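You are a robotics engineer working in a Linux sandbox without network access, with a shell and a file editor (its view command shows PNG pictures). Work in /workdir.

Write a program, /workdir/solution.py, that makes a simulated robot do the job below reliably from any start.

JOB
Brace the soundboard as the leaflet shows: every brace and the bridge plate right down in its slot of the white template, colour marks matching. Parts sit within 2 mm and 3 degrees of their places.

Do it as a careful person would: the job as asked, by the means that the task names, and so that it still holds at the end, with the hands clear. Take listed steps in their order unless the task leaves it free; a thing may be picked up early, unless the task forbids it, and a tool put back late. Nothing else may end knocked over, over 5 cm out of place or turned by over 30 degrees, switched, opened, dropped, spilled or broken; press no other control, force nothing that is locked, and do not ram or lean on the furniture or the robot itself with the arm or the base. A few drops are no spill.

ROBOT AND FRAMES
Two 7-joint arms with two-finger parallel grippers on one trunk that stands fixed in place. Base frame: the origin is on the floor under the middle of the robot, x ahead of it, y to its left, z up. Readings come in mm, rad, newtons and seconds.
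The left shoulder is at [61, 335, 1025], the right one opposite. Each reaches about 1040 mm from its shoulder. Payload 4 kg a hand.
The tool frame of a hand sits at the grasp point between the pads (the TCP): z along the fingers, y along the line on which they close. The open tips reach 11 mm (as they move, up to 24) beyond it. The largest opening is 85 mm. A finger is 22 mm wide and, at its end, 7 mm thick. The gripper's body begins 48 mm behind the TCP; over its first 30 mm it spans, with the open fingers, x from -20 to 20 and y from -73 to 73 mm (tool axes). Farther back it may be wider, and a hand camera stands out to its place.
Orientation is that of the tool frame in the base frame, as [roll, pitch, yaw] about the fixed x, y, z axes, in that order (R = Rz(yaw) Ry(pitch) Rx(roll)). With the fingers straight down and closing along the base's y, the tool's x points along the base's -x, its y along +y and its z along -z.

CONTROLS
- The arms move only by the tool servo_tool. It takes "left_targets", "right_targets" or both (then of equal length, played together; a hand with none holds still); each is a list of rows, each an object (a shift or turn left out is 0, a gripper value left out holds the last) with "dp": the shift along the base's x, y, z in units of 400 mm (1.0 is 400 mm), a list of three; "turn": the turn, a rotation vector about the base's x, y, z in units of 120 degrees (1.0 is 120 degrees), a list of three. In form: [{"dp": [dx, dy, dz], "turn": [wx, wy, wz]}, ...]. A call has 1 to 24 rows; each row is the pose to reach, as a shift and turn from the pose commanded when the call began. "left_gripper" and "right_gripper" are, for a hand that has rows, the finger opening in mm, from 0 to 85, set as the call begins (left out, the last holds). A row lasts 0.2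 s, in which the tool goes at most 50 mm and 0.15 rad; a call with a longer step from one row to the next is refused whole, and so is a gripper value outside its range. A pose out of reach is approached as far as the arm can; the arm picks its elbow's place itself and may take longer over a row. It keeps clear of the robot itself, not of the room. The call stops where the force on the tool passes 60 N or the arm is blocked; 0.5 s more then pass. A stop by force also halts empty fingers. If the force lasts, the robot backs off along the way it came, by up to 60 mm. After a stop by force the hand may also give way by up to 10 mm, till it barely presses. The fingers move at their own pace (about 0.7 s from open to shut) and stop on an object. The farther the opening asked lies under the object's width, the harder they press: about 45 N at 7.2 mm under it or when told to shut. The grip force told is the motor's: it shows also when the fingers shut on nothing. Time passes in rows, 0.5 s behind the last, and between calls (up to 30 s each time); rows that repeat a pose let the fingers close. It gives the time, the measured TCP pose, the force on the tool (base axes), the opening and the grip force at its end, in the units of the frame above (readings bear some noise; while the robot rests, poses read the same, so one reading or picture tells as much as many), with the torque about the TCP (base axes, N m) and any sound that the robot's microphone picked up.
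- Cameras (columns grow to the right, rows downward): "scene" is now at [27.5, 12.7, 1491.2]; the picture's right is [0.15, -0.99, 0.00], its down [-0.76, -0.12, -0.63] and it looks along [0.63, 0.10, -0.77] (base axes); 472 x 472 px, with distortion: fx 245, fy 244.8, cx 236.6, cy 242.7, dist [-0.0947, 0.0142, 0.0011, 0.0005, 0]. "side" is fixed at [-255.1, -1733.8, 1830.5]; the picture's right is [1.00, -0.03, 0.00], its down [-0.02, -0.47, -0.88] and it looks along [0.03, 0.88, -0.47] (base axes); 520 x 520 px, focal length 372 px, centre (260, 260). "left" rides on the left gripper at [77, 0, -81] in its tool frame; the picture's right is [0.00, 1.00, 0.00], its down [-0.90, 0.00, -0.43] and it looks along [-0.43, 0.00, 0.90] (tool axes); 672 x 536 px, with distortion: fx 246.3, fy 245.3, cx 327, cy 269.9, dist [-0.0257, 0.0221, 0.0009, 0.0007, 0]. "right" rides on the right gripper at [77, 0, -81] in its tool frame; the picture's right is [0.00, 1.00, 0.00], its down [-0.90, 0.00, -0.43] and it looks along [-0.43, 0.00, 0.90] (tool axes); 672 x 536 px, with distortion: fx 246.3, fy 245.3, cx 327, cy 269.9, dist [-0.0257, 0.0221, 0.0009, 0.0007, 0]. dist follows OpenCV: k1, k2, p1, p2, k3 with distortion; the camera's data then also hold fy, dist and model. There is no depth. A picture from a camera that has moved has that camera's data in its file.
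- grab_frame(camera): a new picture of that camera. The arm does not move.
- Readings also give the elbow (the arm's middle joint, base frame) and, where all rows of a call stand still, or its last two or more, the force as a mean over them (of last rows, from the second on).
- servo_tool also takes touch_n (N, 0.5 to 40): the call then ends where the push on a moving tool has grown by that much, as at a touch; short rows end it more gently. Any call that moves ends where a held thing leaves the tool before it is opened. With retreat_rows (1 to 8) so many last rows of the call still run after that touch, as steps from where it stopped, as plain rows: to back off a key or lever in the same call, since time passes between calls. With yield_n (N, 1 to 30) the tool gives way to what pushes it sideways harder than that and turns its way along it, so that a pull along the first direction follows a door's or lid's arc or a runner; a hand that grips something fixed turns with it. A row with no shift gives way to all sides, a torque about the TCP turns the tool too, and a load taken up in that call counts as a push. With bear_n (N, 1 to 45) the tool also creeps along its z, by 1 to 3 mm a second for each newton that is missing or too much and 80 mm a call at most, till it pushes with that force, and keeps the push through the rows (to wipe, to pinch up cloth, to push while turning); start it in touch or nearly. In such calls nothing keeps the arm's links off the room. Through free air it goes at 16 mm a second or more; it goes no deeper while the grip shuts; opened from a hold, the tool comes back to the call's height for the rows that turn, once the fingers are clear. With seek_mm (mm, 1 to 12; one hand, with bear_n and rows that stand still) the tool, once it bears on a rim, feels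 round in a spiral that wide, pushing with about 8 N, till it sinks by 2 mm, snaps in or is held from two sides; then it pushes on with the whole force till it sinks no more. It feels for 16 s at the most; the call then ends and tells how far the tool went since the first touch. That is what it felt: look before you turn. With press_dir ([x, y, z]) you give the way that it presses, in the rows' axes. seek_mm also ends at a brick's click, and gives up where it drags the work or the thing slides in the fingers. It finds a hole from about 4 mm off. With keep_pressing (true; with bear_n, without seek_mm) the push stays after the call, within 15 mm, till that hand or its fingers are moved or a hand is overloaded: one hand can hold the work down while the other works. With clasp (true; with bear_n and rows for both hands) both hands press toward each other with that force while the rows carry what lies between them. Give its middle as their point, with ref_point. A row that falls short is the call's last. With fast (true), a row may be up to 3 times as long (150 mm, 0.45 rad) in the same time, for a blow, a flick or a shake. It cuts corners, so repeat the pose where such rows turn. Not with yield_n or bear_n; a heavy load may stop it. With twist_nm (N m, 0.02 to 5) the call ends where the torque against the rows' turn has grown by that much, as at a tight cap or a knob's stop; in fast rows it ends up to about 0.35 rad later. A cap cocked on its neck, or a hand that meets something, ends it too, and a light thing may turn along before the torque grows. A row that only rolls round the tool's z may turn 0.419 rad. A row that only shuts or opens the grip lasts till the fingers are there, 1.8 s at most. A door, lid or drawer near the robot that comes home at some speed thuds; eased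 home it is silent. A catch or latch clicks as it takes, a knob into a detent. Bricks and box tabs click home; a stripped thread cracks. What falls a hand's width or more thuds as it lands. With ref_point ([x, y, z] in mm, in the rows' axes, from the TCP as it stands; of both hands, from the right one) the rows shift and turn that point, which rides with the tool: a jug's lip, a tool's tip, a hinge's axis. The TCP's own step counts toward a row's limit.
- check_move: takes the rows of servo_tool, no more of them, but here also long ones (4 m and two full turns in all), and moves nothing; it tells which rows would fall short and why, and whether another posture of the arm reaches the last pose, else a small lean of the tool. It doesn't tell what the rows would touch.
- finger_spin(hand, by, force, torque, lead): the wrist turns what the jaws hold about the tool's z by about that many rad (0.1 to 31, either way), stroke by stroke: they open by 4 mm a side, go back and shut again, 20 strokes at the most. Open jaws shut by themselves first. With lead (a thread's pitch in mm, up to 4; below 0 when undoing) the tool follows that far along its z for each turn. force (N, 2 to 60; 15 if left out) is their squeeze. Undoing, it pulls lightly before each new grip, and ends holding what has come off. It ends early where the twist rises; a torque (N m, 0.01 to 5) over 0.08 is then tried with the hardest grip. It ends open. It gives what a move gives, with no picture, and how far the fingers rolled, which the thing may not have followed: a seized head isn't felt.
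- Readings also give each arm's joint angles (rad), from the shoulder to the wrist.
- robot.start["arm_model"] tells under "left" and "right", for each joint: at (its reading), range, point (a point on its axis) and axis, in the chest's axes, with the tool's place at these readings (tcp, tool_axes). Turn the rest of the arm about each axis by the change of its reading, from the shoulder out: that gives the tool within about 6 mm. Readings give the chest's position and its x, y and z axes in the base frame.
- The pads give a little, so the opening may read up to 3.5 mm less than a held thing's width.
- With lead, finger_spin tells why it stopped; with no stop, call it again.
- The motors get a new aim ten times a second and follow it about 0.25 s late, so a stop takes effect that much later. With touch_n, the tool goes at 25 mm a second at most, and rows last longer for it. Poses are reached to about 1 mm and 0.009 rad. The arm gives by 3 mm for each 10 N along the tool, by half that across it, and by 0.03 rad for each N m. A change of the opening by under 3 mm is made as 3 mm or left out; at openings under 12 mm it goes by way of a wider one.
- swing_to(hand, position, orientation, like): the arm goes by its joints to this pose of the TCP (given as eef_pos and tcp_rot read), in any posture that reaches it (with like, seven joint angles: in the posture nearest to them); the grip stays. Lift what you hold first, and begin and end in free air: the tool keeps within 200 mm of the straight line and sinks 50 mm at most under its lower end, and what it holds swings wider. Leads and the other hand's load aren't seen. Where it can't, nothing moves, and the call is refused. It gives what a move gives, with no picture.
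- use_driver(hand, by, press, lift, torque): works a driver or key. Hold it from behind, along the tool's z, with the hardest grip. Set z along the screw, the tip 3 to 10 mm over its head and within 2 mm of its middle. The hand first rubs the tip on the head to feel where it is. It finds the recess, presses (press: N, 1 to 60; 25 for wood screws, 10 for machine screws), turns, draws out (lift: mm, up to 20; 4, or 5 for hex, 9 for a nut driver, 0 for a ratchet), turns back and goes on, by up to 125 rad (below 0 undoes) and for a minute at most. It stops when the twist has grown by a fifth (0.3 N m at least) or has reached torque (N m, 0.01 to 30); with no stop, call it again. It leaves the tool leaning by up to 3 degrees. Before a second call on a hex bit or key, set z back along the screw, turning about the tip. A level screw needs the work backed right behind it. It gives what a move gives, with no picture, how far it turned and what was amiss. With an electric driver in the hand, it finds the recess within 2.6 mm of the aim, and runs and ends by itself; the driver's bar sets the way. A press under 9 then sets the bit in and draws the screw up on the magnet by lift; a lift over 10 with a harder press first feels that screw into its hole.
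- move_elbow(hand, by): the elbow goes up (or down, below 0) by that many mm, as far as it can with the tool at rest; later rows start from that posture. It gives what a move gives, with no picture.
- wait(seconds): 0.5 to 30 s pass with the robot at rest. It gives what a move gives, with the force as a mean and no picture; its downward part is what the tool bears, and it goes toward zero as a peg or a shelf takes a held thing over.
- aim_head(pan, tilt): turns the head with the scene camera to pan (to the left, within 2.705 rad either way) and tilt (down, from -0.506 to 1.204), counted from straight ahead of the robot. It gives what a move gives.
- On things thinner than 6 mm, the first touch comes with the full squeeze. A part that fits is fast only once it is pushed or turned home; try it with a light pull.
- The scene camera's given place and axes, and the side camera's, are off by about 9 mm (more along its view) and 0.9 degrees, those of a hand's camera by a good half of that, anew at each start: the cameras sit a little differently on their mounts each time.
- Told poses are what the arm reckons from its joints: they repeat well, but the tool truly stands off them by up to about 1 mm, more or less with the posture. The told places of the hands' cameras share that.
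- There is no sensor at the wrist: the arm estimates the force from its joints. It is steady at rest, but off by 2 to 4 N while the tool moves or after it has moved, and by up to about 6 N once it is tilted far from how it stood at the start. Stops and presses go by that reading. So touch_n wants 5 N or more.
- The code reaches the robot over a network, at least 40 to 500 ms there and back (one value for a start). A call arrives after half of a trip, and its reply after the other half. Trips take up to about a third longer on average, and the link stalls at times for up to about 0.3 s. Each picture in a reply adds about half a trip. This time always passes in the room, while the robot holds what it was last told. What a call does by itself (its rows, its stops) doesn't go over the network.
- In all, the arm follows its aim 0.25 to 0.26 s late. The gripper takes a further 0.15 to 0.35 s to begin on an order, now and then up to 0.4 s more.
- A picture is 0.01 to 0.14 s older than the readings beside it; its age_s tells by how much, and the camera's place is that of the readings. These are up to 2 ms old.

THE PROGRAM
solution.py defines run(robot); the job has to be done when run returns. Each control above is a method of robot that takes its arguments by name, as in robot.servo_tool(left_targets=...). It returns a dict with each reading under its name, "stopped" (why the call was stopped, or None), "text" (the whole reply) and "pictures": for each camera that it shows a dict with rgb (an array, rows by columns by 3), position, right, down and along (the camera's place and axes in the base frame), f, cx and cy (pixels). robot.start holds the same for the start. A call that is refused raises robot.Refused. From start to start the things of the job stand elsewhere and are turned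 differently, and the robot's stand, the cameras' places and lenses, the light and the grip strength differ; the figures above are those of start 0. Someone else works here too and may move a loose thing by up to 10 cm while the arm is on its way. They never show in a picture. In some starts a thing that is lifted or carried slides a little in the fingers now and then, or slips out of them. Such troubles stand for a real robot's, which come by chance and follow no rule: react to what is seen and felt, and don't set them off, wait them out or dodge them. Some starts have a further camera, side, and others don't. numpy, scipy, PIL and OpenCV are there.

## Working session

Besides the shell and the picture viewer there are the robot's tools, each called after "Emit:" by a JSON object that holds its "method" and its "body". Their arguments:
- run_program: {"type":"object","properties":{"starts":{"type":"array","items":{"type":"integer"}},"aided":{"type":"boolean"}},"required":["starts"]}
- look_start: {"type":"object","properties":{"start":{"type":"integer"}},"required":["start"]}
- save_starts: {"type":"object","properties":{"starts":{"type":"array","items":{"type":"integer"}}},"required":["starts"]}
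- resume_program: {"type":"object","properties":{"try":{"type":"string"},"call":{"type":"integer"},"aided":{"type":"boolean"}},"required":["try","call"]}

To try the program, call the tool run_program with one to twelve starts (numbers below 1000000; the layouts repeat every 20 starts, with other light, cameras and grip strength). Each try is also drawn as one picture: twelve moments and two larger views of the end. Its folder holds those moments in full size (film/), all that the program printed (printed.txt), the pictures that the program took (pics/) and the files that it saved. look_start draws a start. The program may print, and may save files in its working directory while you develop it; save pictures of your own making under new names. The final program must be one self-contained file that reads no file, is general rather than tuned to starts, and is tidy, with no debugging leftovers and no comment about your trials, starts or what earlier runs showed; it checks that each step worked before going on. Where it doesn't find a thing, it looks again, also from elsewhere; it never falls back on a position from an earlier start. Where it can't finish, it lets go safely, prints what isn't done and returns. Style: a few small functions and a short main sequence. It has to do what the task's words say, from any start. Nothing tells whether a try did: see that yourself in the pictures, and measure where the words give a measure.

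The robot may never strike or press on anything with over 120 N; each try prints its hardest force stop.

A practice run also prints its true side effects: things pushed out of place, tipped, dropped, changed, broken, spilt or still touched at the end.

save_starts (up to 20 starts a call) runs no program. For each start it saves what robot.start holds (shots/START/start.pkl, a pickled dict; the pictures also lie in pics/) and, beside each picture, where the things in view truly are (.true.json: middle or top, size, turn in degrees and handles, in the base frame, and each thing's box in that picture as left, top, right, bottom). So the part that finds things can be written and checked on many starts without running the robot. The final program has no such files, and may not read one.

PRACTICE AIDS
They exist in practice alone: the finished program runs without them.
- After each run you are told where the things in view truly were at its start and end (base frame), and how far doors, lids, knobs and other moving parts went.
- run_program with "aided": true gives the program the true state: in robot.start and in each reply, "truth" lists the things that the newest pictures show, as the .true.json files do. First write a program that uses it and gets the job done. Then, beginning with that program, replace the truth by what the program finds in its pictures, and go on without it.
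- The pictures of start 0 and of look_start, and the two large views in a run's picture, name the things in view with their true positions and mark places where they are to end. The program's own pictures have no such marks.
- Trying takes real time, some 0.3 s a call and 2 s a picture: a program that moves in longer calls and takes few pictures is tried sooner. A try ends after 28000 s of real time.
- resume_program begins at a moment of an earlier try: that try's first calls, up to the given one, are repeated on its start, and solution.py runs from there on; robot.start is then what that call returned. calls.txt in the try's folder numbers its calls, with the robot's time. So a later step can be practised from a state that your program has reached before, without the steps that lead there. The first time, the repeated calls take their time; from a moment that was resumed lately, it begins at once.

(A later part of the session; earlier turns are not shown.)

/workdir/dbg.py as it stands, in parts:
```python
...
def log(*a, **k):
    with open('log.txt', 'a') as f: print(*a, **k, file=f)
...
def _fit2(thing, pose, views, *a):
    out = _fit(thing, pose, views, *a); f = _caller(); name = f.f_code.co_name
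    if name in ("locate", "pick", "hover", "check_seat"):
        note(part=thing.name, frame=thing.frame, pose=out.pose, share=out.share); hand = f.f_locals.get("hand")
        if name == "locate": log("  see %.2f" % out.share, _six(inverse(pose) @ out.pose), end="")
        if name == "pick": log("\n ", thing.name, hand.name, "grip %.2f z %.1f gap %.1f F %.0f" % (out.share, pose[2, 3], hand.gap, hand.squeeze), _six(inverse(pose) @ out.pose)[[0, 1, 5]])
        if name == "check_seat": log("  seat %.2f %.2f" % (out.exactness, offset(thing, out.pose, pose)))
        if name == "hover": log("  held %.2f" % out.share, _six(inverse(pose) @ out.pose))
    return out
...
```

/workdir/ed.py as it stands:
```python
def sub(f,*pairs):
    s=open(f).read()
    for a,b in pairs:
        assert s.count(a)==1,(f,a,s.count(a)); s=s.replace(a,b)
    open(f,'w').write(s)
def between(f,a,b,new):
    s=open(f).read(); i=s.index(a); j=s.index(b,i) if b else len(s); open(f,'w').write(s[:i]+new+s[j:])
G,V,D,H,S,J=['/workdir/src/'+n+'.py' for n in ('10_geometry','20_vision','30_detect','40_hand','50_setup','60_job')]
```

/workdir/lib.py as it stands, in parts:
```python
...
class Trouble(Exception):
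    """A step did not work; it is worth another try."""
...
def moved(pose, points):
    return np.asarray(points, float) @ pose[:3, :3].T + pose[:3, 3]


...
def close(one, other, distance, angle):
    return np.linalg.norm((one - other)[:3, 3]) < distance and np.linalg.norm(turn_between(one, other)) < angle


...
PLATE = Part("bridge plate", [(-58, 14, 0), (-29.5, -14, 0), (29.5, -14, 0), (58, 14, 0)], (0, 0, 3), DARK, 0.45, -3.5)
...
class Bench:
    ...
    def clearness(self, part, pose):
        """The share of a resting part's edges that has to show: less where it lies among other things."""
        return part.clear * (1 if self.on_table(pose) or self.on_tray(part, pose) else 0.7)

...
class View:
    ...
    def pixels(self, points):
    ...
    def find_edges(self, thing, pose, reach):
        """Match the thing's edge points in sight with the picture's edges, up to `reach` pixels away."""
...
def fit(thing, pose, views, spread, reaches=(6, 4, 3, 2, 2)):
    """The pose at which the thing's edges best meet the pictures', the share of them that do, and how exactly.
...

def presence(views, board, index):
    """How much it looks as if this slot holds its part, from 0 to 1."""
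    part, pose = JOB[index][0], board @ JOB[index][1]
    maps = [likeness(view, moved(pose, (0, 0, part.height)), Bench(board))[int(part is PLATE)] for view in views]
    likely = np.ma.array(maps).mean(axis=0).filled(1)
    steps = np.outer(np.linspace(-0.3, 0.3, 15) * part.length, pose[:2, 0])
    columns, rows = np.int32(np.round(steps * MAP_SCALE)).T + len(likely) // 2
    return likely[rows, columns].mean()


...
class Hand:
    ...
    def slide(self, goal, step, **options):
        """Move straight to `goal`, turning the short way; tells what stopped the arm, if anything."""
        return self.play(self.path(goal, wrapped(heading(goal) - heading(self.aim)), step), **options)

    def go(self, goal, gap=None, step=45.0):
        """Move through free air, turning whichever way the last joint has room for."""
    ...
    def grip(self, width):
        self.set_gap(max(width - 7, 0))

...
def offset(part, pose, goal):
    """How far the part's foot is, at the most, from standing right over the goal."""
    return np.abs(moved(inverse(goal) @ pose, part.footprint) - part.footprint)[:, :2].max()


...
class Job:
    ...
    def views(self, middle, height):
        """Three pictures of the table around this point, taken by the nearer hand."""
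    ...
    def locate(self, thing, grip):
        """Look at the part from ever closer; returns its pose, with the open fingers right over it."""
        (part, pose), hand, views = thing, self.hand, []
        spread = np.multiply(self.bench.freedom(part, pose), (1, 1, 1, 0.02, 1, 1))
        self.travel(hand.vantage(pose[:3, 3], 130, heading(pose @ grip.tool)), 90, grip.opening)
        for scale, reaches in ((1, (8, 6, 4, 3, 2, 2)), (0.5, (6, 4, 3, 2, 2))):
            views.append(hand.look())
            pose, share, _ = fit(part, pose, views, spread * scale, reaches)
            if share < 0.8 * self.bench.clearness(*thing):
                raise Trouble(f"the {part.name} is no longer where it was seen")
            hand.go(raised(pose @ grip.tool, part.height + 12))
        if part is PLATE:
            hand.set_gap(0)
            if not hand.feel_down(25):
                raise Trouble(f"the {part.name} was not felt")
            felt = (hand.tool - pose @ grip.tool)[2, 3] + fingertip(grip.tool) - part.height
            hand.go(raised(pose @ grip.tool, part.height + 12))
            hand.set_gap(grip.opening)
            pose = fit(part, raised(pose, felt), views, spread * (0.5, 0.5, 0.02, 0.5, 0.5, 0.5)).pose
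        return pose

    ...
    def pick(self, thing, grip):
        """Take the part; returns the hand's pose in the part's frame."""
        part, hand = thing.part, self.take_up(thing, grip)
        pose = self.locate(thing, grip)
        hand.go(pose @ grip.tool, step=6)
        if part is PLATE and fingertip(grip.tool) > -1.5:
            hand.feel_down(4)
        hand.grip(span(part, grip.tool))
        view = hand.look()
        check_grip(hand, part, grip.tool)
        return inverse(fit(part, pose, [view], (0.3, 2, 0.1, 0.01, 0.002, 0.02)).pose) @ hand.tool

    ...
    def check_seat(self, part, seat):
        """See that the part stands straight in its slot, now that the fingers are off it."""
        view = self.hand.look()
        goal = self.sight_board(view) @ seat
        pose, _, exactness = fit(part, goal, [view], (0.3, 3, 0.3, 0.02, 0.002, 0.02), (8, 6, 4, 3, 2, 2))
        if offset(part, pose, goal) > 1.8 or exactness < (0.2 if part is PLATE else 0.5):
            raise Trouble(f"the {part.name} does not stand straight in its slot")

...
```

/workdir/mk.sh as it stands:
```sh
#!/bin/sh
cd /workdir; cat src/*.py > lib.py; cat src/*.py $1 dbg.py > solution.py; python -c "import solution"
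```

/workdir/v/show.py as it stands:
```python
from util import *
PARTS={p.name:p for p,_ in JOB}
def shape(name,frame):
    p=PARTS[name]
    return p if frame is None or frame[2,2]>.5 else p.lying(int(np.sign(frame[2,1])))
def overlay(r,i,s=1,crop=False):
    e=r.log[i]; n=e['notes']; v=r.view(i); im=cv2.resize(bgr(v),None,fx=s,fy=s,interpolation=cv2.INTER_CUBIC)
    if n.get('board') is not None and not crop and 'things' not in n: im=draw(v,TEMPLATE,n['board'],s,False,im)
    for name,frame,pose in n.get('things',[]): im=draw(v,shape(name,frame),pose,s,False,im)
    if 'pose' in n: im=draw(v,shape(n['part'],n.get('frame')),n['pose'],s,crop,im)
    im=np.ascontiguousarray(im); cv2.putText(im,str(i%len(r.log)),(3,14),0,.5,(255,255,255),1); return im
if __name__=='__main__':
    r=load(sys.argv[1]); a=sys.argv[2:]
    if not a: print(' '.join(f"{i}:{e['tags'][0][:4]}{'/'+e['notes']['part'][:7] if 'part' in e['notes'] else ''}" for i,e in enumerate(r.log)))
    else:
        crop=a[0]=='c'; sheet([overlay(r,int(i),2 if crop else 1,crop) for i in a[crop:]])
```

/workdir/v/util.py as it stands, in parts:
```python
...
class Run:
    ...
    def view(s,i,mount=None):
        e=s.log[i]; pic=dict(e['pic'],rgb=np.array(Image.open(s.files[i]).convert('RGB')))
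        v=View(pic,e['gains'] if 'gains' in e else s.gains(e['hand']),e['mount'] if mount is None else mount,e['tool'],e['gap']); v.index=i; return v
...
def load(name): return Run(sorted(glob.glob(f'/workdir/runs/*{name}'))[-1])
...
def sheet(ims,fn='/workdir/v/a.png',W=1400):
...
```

View /workdir/v/a.png

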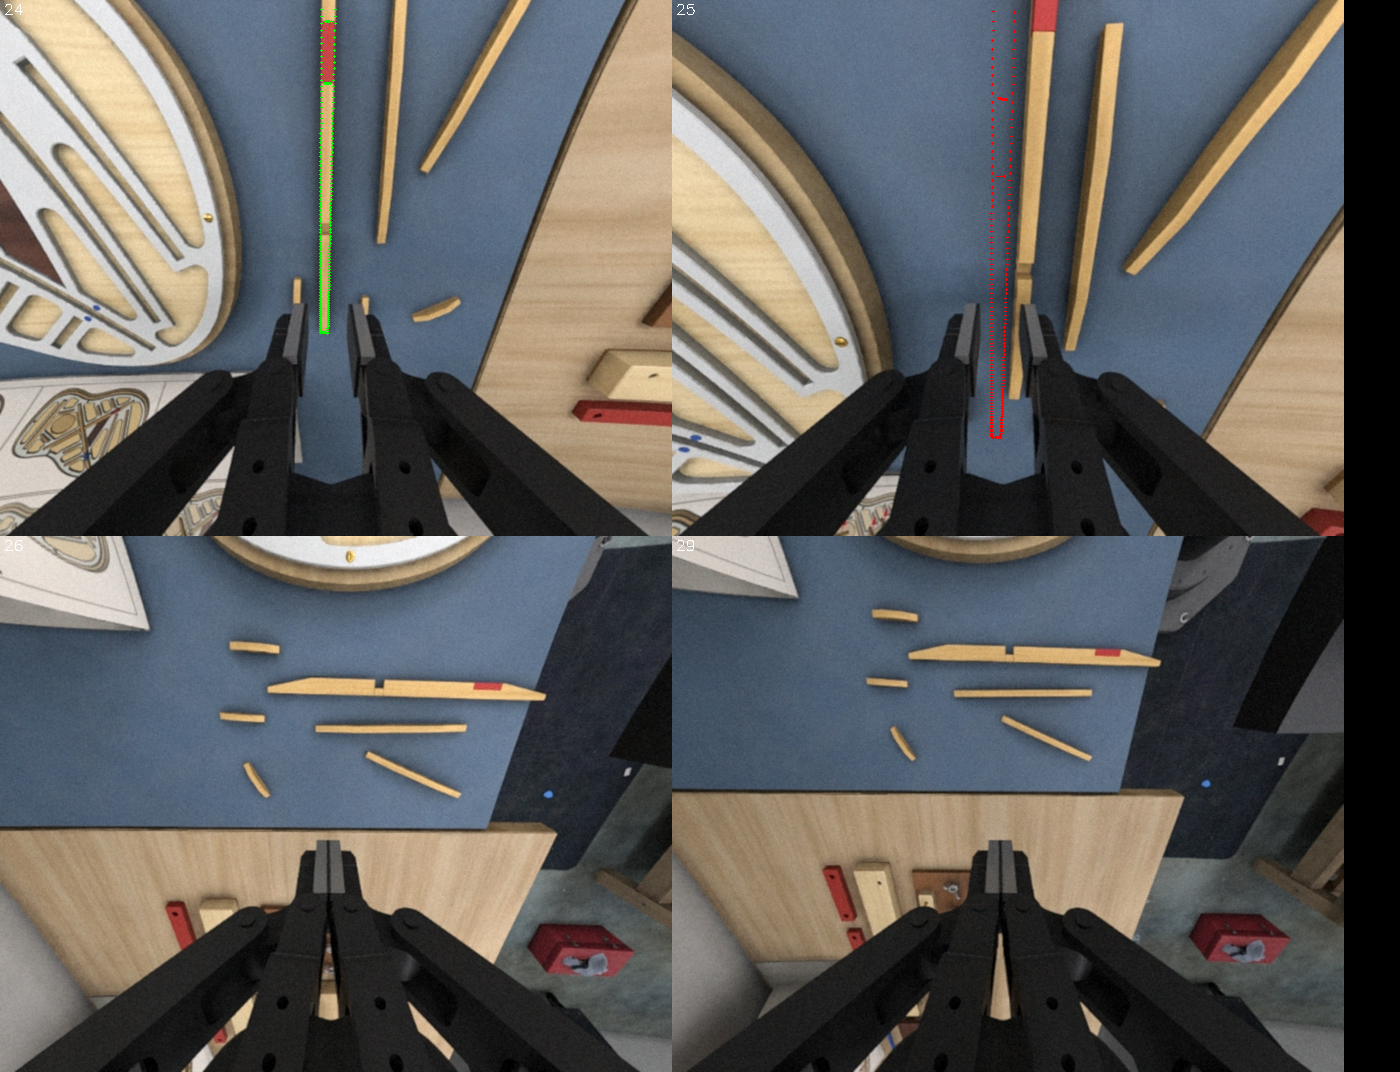

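```bash
cd /workdir/v; cat util.py | head -60; cat > lastview.py <<'E'
from show import *
import sys
from multiprocessing import Pool
def one(d):
    out=[]
    try: r=load(d.split('/')[-1])
    except Exception as e: return out
    for i,e in enumerate(r.log):
        if e['tags'][0]=='locate' and 'pose' in e['notes']:
            second = i>0 and r.log[i-1]['tags'][0]=='locate' and e['tool'][2,3]<r.log[i-1]['tool'][2,3]-30 and e['call']-r.log[i-1]['call']<5
            if not second: continue
            n=e['notes']; p=shape(n['part'],n.get('frame'))
            f=fit(p,n['pose'],[r.view(i)],(0.3,0.3,0.3,0.002,0.002,0.002),(2,))
            out.append((d[-12:],i,n['part'],p is not p.kind,round(n['pose'][2,3]),round(n['share'],2),round(f.share,2),round(f.exactness,2)))
    return out
ds=sorted(glob.glob('/workdir/runs/03[0-4]_*'))
with Pool(4) as P: R=sum(P.map(one,ds),[])
print(len(R))
R.sort(key=lambda x:x[6])
for x in R[:40]: print(x)
E
nproc; python lastview.py
```

```text
import sys,pickle,glob,json,os
sys.path.insert(0,'/workdir')
from lib import *
from PIL import Image
np.set_printoptions(precision=2,suppress=True,linewidth=200)
def six(p): return np.r_[p[:3,3],1000*Rotation.from_matrix(p[:3,:3]).as_rotvec()]
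def rundir(n): return glob.glob(f'/workdir/runs/{n:03d}_*') if isinstance(n,int) else glob.glob(f'/workdir/runs/*{n}')[-1:]
class Run:
    def __init__(s,d):
        s.d=d; s.log=pickle.load(open(d+'/views.pkl','rb'))
        s.files=sorted([f for f in glob.glob(d+'/pics/*.png') if not os.path.basename(f).startswith('000')],key=lambda f:int(os.path.basename(f).split('_')[0]))
        if len(s.files)!=len(s.log): print('mismatch',len(s.files),len(s.log))
        s.start=int(d.split('start')[-1].split('_')[0])
    def gains(s,hand):
        if not hasattr(s,'G'): s.G={}
        if hand not in s.G:
            s.G[hand]=np.ones(3)
            if not os.environ.get('NOWB'):
                i=[k for k,e in enumerate(s.log) if e['hand']==hand and e['tags'][0]=='calibrate'][0]
                b=[e['notes']['board'] for e in s.log if 'things' in e['notes']][0]; v=s.view(i)
                s.G[hand]=white_balance(v,see_board(v,b))
        return s.G[hand]
    def view(s,i,mount=None):
        e=s.log[i]; pic=dict(e['pic'],rgb=np.array(Image.open(s.files[i]).convert('RGB')))
        v=View(pic,e['gains'] if 'gains' in e else s.gains(e['hand']),e['mount'] if mount is None else mount,e['tool'],e['gap']); v.index=i; return v
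    def list(s):
        for i,e in enumerate(s.log): print(i,os.path.basename(s.files[i]),e['tags'],e['tool'][:3,3],round(np.degrees(heading(e['tool']))),e['gap'],list(e['notes']))
def load(name): return Run(sorted(glob.glob(f'/workdir/runs/*{name}'))[-1])
def layout(s):
    T={}
    for f in glob.glob(f'/workdir/shots/{s%20}/pics/*.true.json'):
        for t in json.load(open(f))['things']: T[(t['name'],tuple(t['centre']))]=t
    return list(T.values())
def bgr(v): return np.ascontiguousarray(v.rgb.clip(0,255).astype(np.uint8)[...,::-1])
def draw(v,th,pose,s=3,crop=True,im=None):
    E=v.find_edges(th,pose,2); P,w=E.points,E.trust; q=v.pixels(moved(pose,P))
    if im is None: im=cv2.resize(bgr(v),None,fx=s,fy=s,interpolation=cv2.INTER_CUBIC)
    for a,ww in zip(q,w): cv2.circle(im,tuple(np.int32((a+.5)*s)),1,(0,255,0) if ww>.2 else (0,0,255),-1)
    if not crop or not len(q): return im
    lo=np.int32(np.maximum(q.min(0)-14,0)*s); hi=np.int32((q.max(0)+14)*s); return im[lo[1]:hi[1],lo[0]:hi[0]]
def sheet(ims,fn='/workdir/v/a.png',W=1400):
    rows=[];x=0;cur=[]
    for i in ims:
        i=i[:,:W]
        if i.ndim==2: i=np.dstack([i]*3)
        if x+i.shape[1]>W: rows.append(cur);cur=[];x=0
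        cur.append(i);x+=i.shape[1]
    rows.append(cur); out=[]
    for r in rows:
        R=np.zeros((max(i.shape[0] for i in r),W,3),np.uint8);x=0
        for i in r: R[:i.shape[0],x:x+i.shape[1]]=np.clip(i,0,255);x+=i.shape[1]
        out.append(R)
    cv2.imwrite(fn,np.vstack(out))
NAMES={'red-m':RED,'blue-m':BLUE,'thick':THICK,'long t':LONG_BAR,'short t':SHORT_BAR,'short b':SHORT,'rosew':PLATE}
def part_of(t):
    for k,p in NAMES.items():
        if t['name'].startswith(k): return p
2
603
('031_start149', 153, 'short brace', False, 740, np.float64(0.5), np.float64(0.0), np.float64(0.0))
('031_start166', 90, 'short brace', False, 741, np.float64(0.48), np.float64(0.0), np.float64(0.0))
('032_start148', 107, 'short brace', False, 740, np.float64(0.5), np.float64(0.0), np.float64(0.0))
('032_start153', 30, 'blue cross brace', False, 740, np.float64(0.42), np.float64(0.0), np.float64(0.0))
('032_start154', 75, 'short brace', False, 741, np.float64(0.5), np.float64(0.0), np.float64(0.0))
('033_start200', 30, 'blue cross brace', False, 740, np.float64(0.41), np.float64(0.0), np.float64(0.0))
('033_start202', 24, 'red cross brace', False, 740, np.float64(0.48), np.float64(0.0), np.float64(0.0))
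('033_start203', 66, 'short brace', False, 740, np.float64(0.5), np.float64(0.0), np.float64(0.0))
('033_start209', 48, 'short tone bar', False, 741, np.float64(0.5), np.float64(0.0), np.float64(0.0))
('033_start219', 54, 'short brace', False, 740, np.float64(0.33), np.float64(0.0), np.float64(0.0))
('034_start170', 32, 'blue cross brace', False, 740, np.float64(0.41), np.float64(0.0), np.float64(0.0))
('034_start171', 25, 'red cross brace', False, 741, np.float64(0.48), np.float64(0.0), np.float64(0.0))
('034_start170', 68, 'thick upper brace', True, 761, np.float64(0.47), np.float64(0.24), np.float64(0.19))
('034_start171', 127, 'short brace', True, 772, np.float64(0.53), np.float64(0.25), np.float64(0.32))
('034_start171', 136, 'short brace', True, 772, np.float64(0.48), np.float64(0.25), np.float64(0.46))
('034_start171', 145, 'short brace', True, 771, np.float64(0.46), np.float64(0.25), np.float64(0.48))
('031_start150', 27, 'bridge plate', False, 737, np.float64(0.51), np.float64(0.27), np.float64(0.1))
('032_start152', 164, 'short brace', False, 765, np.float64(0.53), np.float64(0.29), np.float64(0.63))
('032_start145', 105, 'short brace', False, 742, np.float64(0.67), np.float64(0.38), np.float64(0.69))
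('034_start170', 104, 'long tone bar', True, 764, np.float64(0.62), np.float64(0.45), np.float64(0.15))
('031_start149', 45, 'bridge plate', False, 753, np.float64(0.44), np.float64(0.46), np.float64(0.22))
('031_start166', 158, 'short brace', True, 769, np.float64(0.7), np.float64(0.49), np.float64(0.32))
('031_start143', 132, 'short brace', True, 764, np.float64(0.75), np.float64(0.5), np.float64(0.58))
('032_start158', 74, 'long tone bar', False, 758, np.float64(0.75), np.float64(0.5), np.float64(0.81))
('031_start149', 54, 'bridge plate', False, 752, np.float64(0.47), np.float64(0.54), np.float64(0.27))
('033_start200', 62, 'short brace', False, 740, np.float64(0.77), np.float64(0.54), np.float64(0.74))
('033_start202', 33, 'red cross brace', True, 741, np.float64(0.67), np.float64(0.55), np.float64(0.93))
('032_start154', 104, 'short brace', False, 741, np.float64(0.57), np.float64(0.57), np.float64(0.65))
('034_start167', 108, 'short brace', True, 766, np.float64(0.67), np.float64(0.58), np.float64(0.46))
('034_start171', 223, 'short brace', False, 740, np.float64(0.59), np.float64(0.58), np.float64(0.56))
('031_start166', 167, 'short brace', True, 768, np.float64(0.79), np.float64(0.62), np.float64(0.52))
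('034_start171', 202, 'short brace', False, 776, np.float64(0.75), np.float64(0.63), np.float64(0.59))
('031_start166', 149, 'short brace', True, 768, np.float64(0.83), np.float64(0.66), np.float64(0.48))
('034_start171', 211, 'short brace', False, 777, np.float64(0.83), np.float64(0.66), np.float64(0.64))
('031_start144', 63, 'short brace', False, 779, np.float64(0.83), np.float64(0.67), np.float64(0.67))
('031_start151', 57, 'red cross brace', False, 764, np.float64(0.66), np.float64(0.67), np.float64(0.49))
('032_start145', 120, 'short brace', True, 768, np.float64(0.83), np.float64(0.67), np.float64(0.74))
('032_start157', 152, 'short brace', False, 742, np.float64(0.71), np.float64(0.67), np.float64(0.81))
('031_start149', 63, 'bridge plate', False, 767, np.float64(0.79), np.float64(0.68), np.float64(0.57))
('032_start146', 36, 'bridge plate', False, 750, np.float64(0.71), np.float64(0.68), np.float64(0.48))
```

```bash
cd /workdir; python - <<'E'
from ed import *
sub(J,("""            if share < 0.8 * self.bench.clearness(*thing):
""","""            newest = fit(part, pose, views[-1:], spread * 0.05, (2,)).share
            if min(share / 0.8, newest / 0.6) < self.bench.clearness(*thing):
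"""),
("""        hand.go(pose @ grip.tool, step=6)
        if part is PLATE and""","""        hand.slide(pose @ grip.tool, 4, touch_n=18)
        if not close(hand.tool, pose @ grip.tool, 5, 0.05):
            raise Trouble(f"the fingers did not get down around the {part.name}")
        if part is PLATE and"""))
sub('dbg.py',('''    if name in ("locate", "pick", "hover", "check_seat"):''','''    if name == "locate" and a[-1] == (2,): log(" last %.2f" % out.share, end="")
    elif name in ("locate", "pick", "hover", "check_seat"):'''),
('a[-1] == (2,)','isinstance(a[-1], tuple) and a[-1] == (2,)'))
E
./mk.sh; cat sab_lean.py; cd v; cat > seat.py <<'E'
from show import *
R=[]
for d in sorted(glob.glob('/workdir/runs/034_*')):
    r=load(d.split('/')[-1])
    for i,e in enumerate(r.log):
        if e['tags'][0]=='check_seat' and 'pose' in e['notes']:
            n=e['notes']; p=PARTS[n['part']]; v=r.view(i)
            f=fit(p,n['pose'],[v],(0.01,)*3+(1e-4,)*3,(2,))
            R.append((p.name,round(f.exactness,2),d[-3:],i,overlay(r,i,2,True)))
S=sorted([x for x in R if x[0]=='short brace'],key=lambda x:x[1])
print([x[1:4] for x in S])
ims=[]
for x in S[:30]:
    im=x[4].copy(); cv2.putText(im,str(x[1]),(3,32),0,.5,(255,0,0),1); ims.append(im)
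sheet(ims)
E
python seat.py
```

```text
import random as _random, os as _os
_R = _random.Random(_os.urandom(8))
_SAB = dict(left=4)
_check = Job.check_seat
def _check2(self, part, seat):
    if _SAB["left"] > 0 and part is not PLATE and part.mark is None and _R.random() < (0.5 if part is SHORT else 0.3):
        _SAB["left"] -= 1; hand = self.hand; back = hand.aim; side = _R.choice((-1, 1)); push = _R.uniform(4, 8)
        y = (self.bench.board @ seat)[:3, 1] * side
        start = at(*-y * (11 + part.width / 2)) @ back
        hand.go(start); hand.slide(raised(start, -18.5), 6)
        hand.slide(at(*y * (4 + push)) @ hand.aim, 3, touch_n=10); hand.slide(raised(hand.aim, 18), 6); hand.go(back)
        log("LEAN", part.name, round(push, 1))
    return _check(self, part, seat)
Job.check_seat = _check2
[(np.float64(0.22), '161', 88), (np.float64(0.22), '168', 125), (np.float64(0.27), '161', 65), (np.float64(0.29), '167', 125), (np.float64(0.32), '168', 88), (np.float64(0.33), '171', 76), (np.float64(0.33), '171', 98), (np.float64(0.36), '161', 141), (np.float64(0.37), '167', 94), (np.float64(0.39), '168', 170), (np.float64(0.41), '167', 79), (np.float64(0.51), '161', 127), (np.float64(0.52), '171', 84), (np.float64(0.54), '170', 162), (np.float64(0.55), '170', 148), (np.float64(0.56), '167', 184), (np.float64(0.57), '171', 91), (np.float64(0.58), '168', 185), (np.float64(0.59), '161', 149), (np.float64(0.59), '167', 65), (np.float64(0.59), '168', 156), (np.float64(0.59), '168', 163), (np.float64(0.61), '161', 120), (np.float64(0.61), '161', 134), (np.float64(0.62), '161', 156), (np.float64(0.63), '167', 177), (np.float64(0.63), '168', 178), (np.float64(0.64), '168', 81), (np.float64(0.65), '170', 141), (np.float64(0.67), '167', 191), (np.float64(0.69), '167', 87), (np.float64(0.69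), '170', 134), (np.float64(0.72), '161', 113), (np.float64(0.73), '167', 72), (np.float64(0.73), '170', 155), (np.float64(0.76), '170', 127), (np.float64(0.78), '168', 74)]
```

View /workdir/v/a.png

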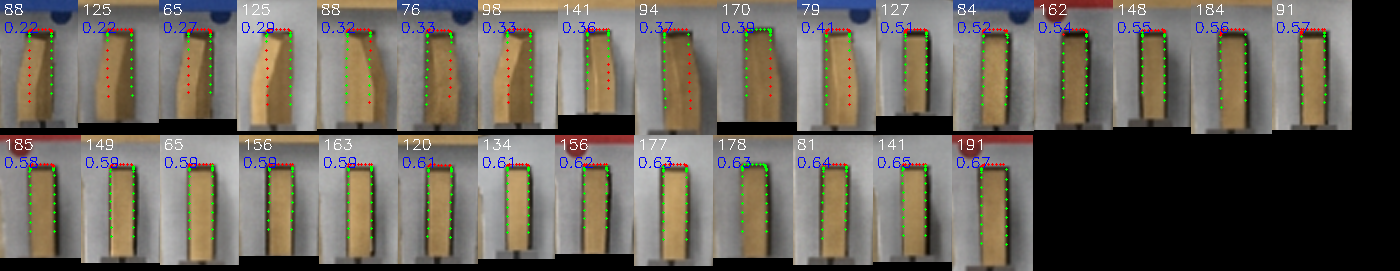

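```bash
cd /workdir/v; cat > seat.py <<'E'
from show import *
R=[]
def sides(v,p,pose):
    E=v.find_edges(p,pose,2)
    miss=((v.pixels(moved(pose,E.points))-E.pixels)*E.normals).sum(1)
    met=(np.abs(miss)<1.5)&(E.trust>0.15)
    g=[~E.across&(E.points[:,1]*s>0) for s in (1,-1)]
    return [round(float(met[k].mean()),2) if k.any() else -1 for k in g],[int(k.sum()) for k in g]
for d in sorted(glob.glob('/workdir/runs/034_*')):
    r=load(d.split('/')[-1])
    for i,e in enumerate(r.log):
        if e['tags'][0]=='check_seat' and 'pose' in e['notes']:
            n=e['notes']; p=PARTS[n['part']]; v=r.view(i)
            f=fit(p,n['pose'],[v],(0.01,)*3+(1e-4,)*3,(2,))
            R.append((p.name,round(float(f.exactness),2),*sides(v,p,n['pose']),d[-3:],i))
for name in PARTS:
    print(name); print('  ',*[x[1:] for x in sorted(R,key=lambda x:x[1]) if x[0]==name])
E
python seat.py
```

```text
bridge plate
   (0.55, [1.0, 0.33], [25, 15], '170', 23) (0.62, [0.95, 0.33], [21, 12], '171', 23) (0.72, [1.0, 0.12], [17, 8], '167', 23) (0.73, [1.0, 0.25], [18, 8], '168', 23) (0.74, [1.0, 0.12], [17, 8], '161', 23)
red cross brace
   (0.97, [1.0, 1.0], [42, 42], '161', 30) (0.97, [1.0, 1.0], [43, 39], '167', 30) (0.97, [1.0, 1.0], [41, 41], '171', 41) (0.98, [1.0, 1.0], [38, 38], '168', 30) (0.98, [1.0, 1.0], [42, 45], '170', 30)
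blue cross brace
   (0.76, [0.76, 0.76], [41, 41], '167', 37) (0.77, [0.76, 0.76], [41, 41], '168', 37) (0.78, [0.77, 0.77], [43, 43], '171', 48) (0.79, [0.78, 0.78], [45, 45], '161', 37) (0.79, [0.78, 0.78], [45, 45], '170', 45)
thick upper brace
   (0.45, [0.14, 1.0], [29, 29], '170', 52) (0.48, [0.1, 1.0], [29, 29], '170', 60) (0.96, [1.0, 1.0], [29, 29], '170', 77) (0.97, [1.0, 1.0], [29, 29], '167', 44) (0.98, [1.0, 1.0], [29, 29], '168', 44) (0.99, [1.0, 1.0], [29, 29], '161', 44) (0.99, [1.0, 1.0], [29, 29], '171', 55)
long tone bar
   (0.35, [0.19, 0.62], [27, 29], '170', 84) (0.54, [0.0, 1.0], [27, 27], '171', 62) (0.85, [1.0, 1.0], [29, 27], '167', 51) (0.93, [1.0, 1.0], [27, 29], '170', 113) (0.98, [1.0, 1.0], [27, 27], '161', 51) (0.98, [1.0, 1.0], [27, 27], '168', 60)
short tone bar
   (0.59, [0.0, 1.0], [21, 23], '170', 120) (0.61, [1.0, 0.19], [21, 21], '168', 67) (0.85, [1.0, 1.0], [21, 21], '168', 217) (0.92, [1.0, 1.0], [21, 21], '171', 69) (0.96, [1.0, 1.0], [23, 21], '167', 58) (0.97, [1.0, 1.0], [21, 21], '161', 58)
short brace
   (0.22, [1.0, 0.12], [7, 8], '161', 88) (0.22, [1.0, 0.14], [7, 7], '168', 125) (0.27, [1.0, 0.14], [7, 7], '161', 65) (0.29, [1.0, 0.0], [8, 8], '167', 125) (0.32, [0.25, 1.0], [8, 8], '168', 88) (0.33, [0.14, 1.0], [7, 8], '171', 76) (0.33, [1.0, 0.0], [8, 8], '171', 98) (0.36, [0.29, 1.0], [7, 7], '161', 141) (0.37, [0.22, 1.0], [9, 8], '167', 94) (0.39, [1.0, 0.14], [7, 7], '168', 170) (0.41, [1.0, 0.25], [8, 8], '167', 79) (0.51, [1.0, 1.0], [7, 7], '161', 127) (0.52, [1.0, 1.0], [8, 8], '171', 84) (0.54, [1.0, 0.88], [8, 8], '170', 162) (0.55, [1.0, 1.0], [8, 7], '170', 148) (0.56, [1.0, 1.0], [8, 8], '167', 184) (0.57, [1.0, 1.0], [8, 8], '171', 91) (0.58, [1.0, 1.0], [7, 7], '168', 185) (0.59, [1.0, 1.0], [8, 8], '161',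 149) (0.59, [1.0, 1.0], [8, 8], '167', 65) (0.59, [1.0, 1.0], [7, 7], '168', 156) (0.59, [1.0, 1.0], [8, 8], '168', 163) (0.61, [1.0, 1.0], [8, 8], '161', 120) (0.61, [1.0, 1.0], [8, 8], '161', 134) (0.62, [1.0, 1.0], [7, 7], '161', 156) (0.63, [1.0, 1.0], [8, 8], '167', 177) (0.63, [1.0, 1.0], [7, 7], '168', 178) (0.64, [1.0, 1.0], [7, 8], '168', 81) (0.65, [1.0, 1.0], [8, 8], '170', 141) (0.67, [1.0, 1.0], [9, 8], '167', 191) (0.69, [1.0, 1.0], [9, 8], '167', 87) (0.69, [1.0, 1.0], [7, 7], '170', 134) (0.72, [1.0, 1.0], [7, 7], '161', 113) (0.73, [1.0, 1.0], [7, 7], '167', 72) (0.73, [1.0, 1.0], [7, 8], '170', 155) (0.76, [1.0, 1.0], [7, 8], '170', 127) (0.78, [1.0, 1.0], [7, 7], '168', 74)
```

```bash
cd /workdir; python - <<'E'
from ed import *
sub(D,('''def presence(views''','''def upright(part, pose, view):
    """Whether both long sides of a brace show where they are at this pose."""
    edges = view.find_edges(part, pose, 2)
    sides = [~edges.across & (side * edges.points[:, 1] > 0) for side in (1, -1)]
    return all(np.sum(edges.trust[side] > 0.15) > 0.55 * side.sum() for side in sides)


def presence(views'''))
sub(J,('''        pose, _, exactness = fit(part, goal, [view], (0.3, 3, 0.3, 0.02, 0.002, 0.02), (8, 6, 4, 3, 2, 2))
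        if offset(part, pose, goal) > 1.8 or exactness < (0.2 if part is PLATE else 0.5):
''','''        pose = fit(part, goal, [view], (0.3, 3, 0.3, 0.02, 0.002, 0.02), (8, 6, 4, 3, 2, 2)).pose
        if offset(part, pose, goal) > 2.5 or not (part is PLATE or upright(part, pose, view)):
'''))
E
./mk.sh; cd v; sed -i 's/    met=(np.abs(miss)<1.5)&(E.trust>0.15)/    met=(E.trust>0.15)/' seat.py; sed -i 's/print(name); print(.*/print(name, *[min(x[2]) for x in sorted(R,key=lambda x:x[1]) if x[0]==name])/' seat.py; python seat.py
```

```text
bridge plate 0.4 0.42 0.75 0.5 0.62
red cross brace 1.0 1.0 1.0 1.0 1.0
blue cross brace 0.76 0.76 0.77 0.78 0.78
thick upper brace 0.21 0.14 1.0 1.0 1.0 1.0 1.0
long tone bar 0.26 0.04 1.0 1.0 1.0 1.0
short tone bar 0.05 0.29 1.0 1.0 1.0 1.0
short brace 0.12 0.14 0.29 0.12 0.62 0.29 0.12 0.43 0.22 0.29 0.25 1.0 1.0 0.88 1.0 1.0 1.0 1.0 1.0 1.0 1.0 1.0 1.0 1.0 1.0 1.0 1.0 1.0 1.0 1.0 1.0 1.0 1.0 1.0 1.0 1.0 1.0
```

```bash
cd /workdir/v; sed -i 's/E=v.find_edges(p,pose,2)/E=v.find_edges(p,pose,1.5)/' seat.py; python seat.py; cd ..; python - <<'E'
from ed import *
sub(D,('view.find_edges(part, pose, 2)','view.find_edges(part, pose, 1.5)'))
E
./mk.sh
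```

```text
bridge plate 0.4 0.33 0.38 0.25 0.12
red cross brace 1.0 1.0 1.0 1.0 1.0
blue cross brace 0.76 0.76 0.77 0.78 0.78
thick upper brace 0.14 0.1 1.0 1.0 1.0 1.0 1.0
long tone bar 0.19 0.04 1.0 1.0 1.0 1.0
short tone bar 0.05 0.19 1.0 1.0 1.0 1.0
short brace 0.12 0.14 0.14 0.0 0.25 0.14 0.0 0.29 0.22 0.14 0.25 1.0 1.0 0.88 1.0 1.0 1.0 1.0 1.0 1.0 1.0 1.0 1.0 1.0 1.0 1.0 1.0 1.0 1.0 1.0 1.0 1.0 1.0 1.0 1.0 1.0 1.0
```

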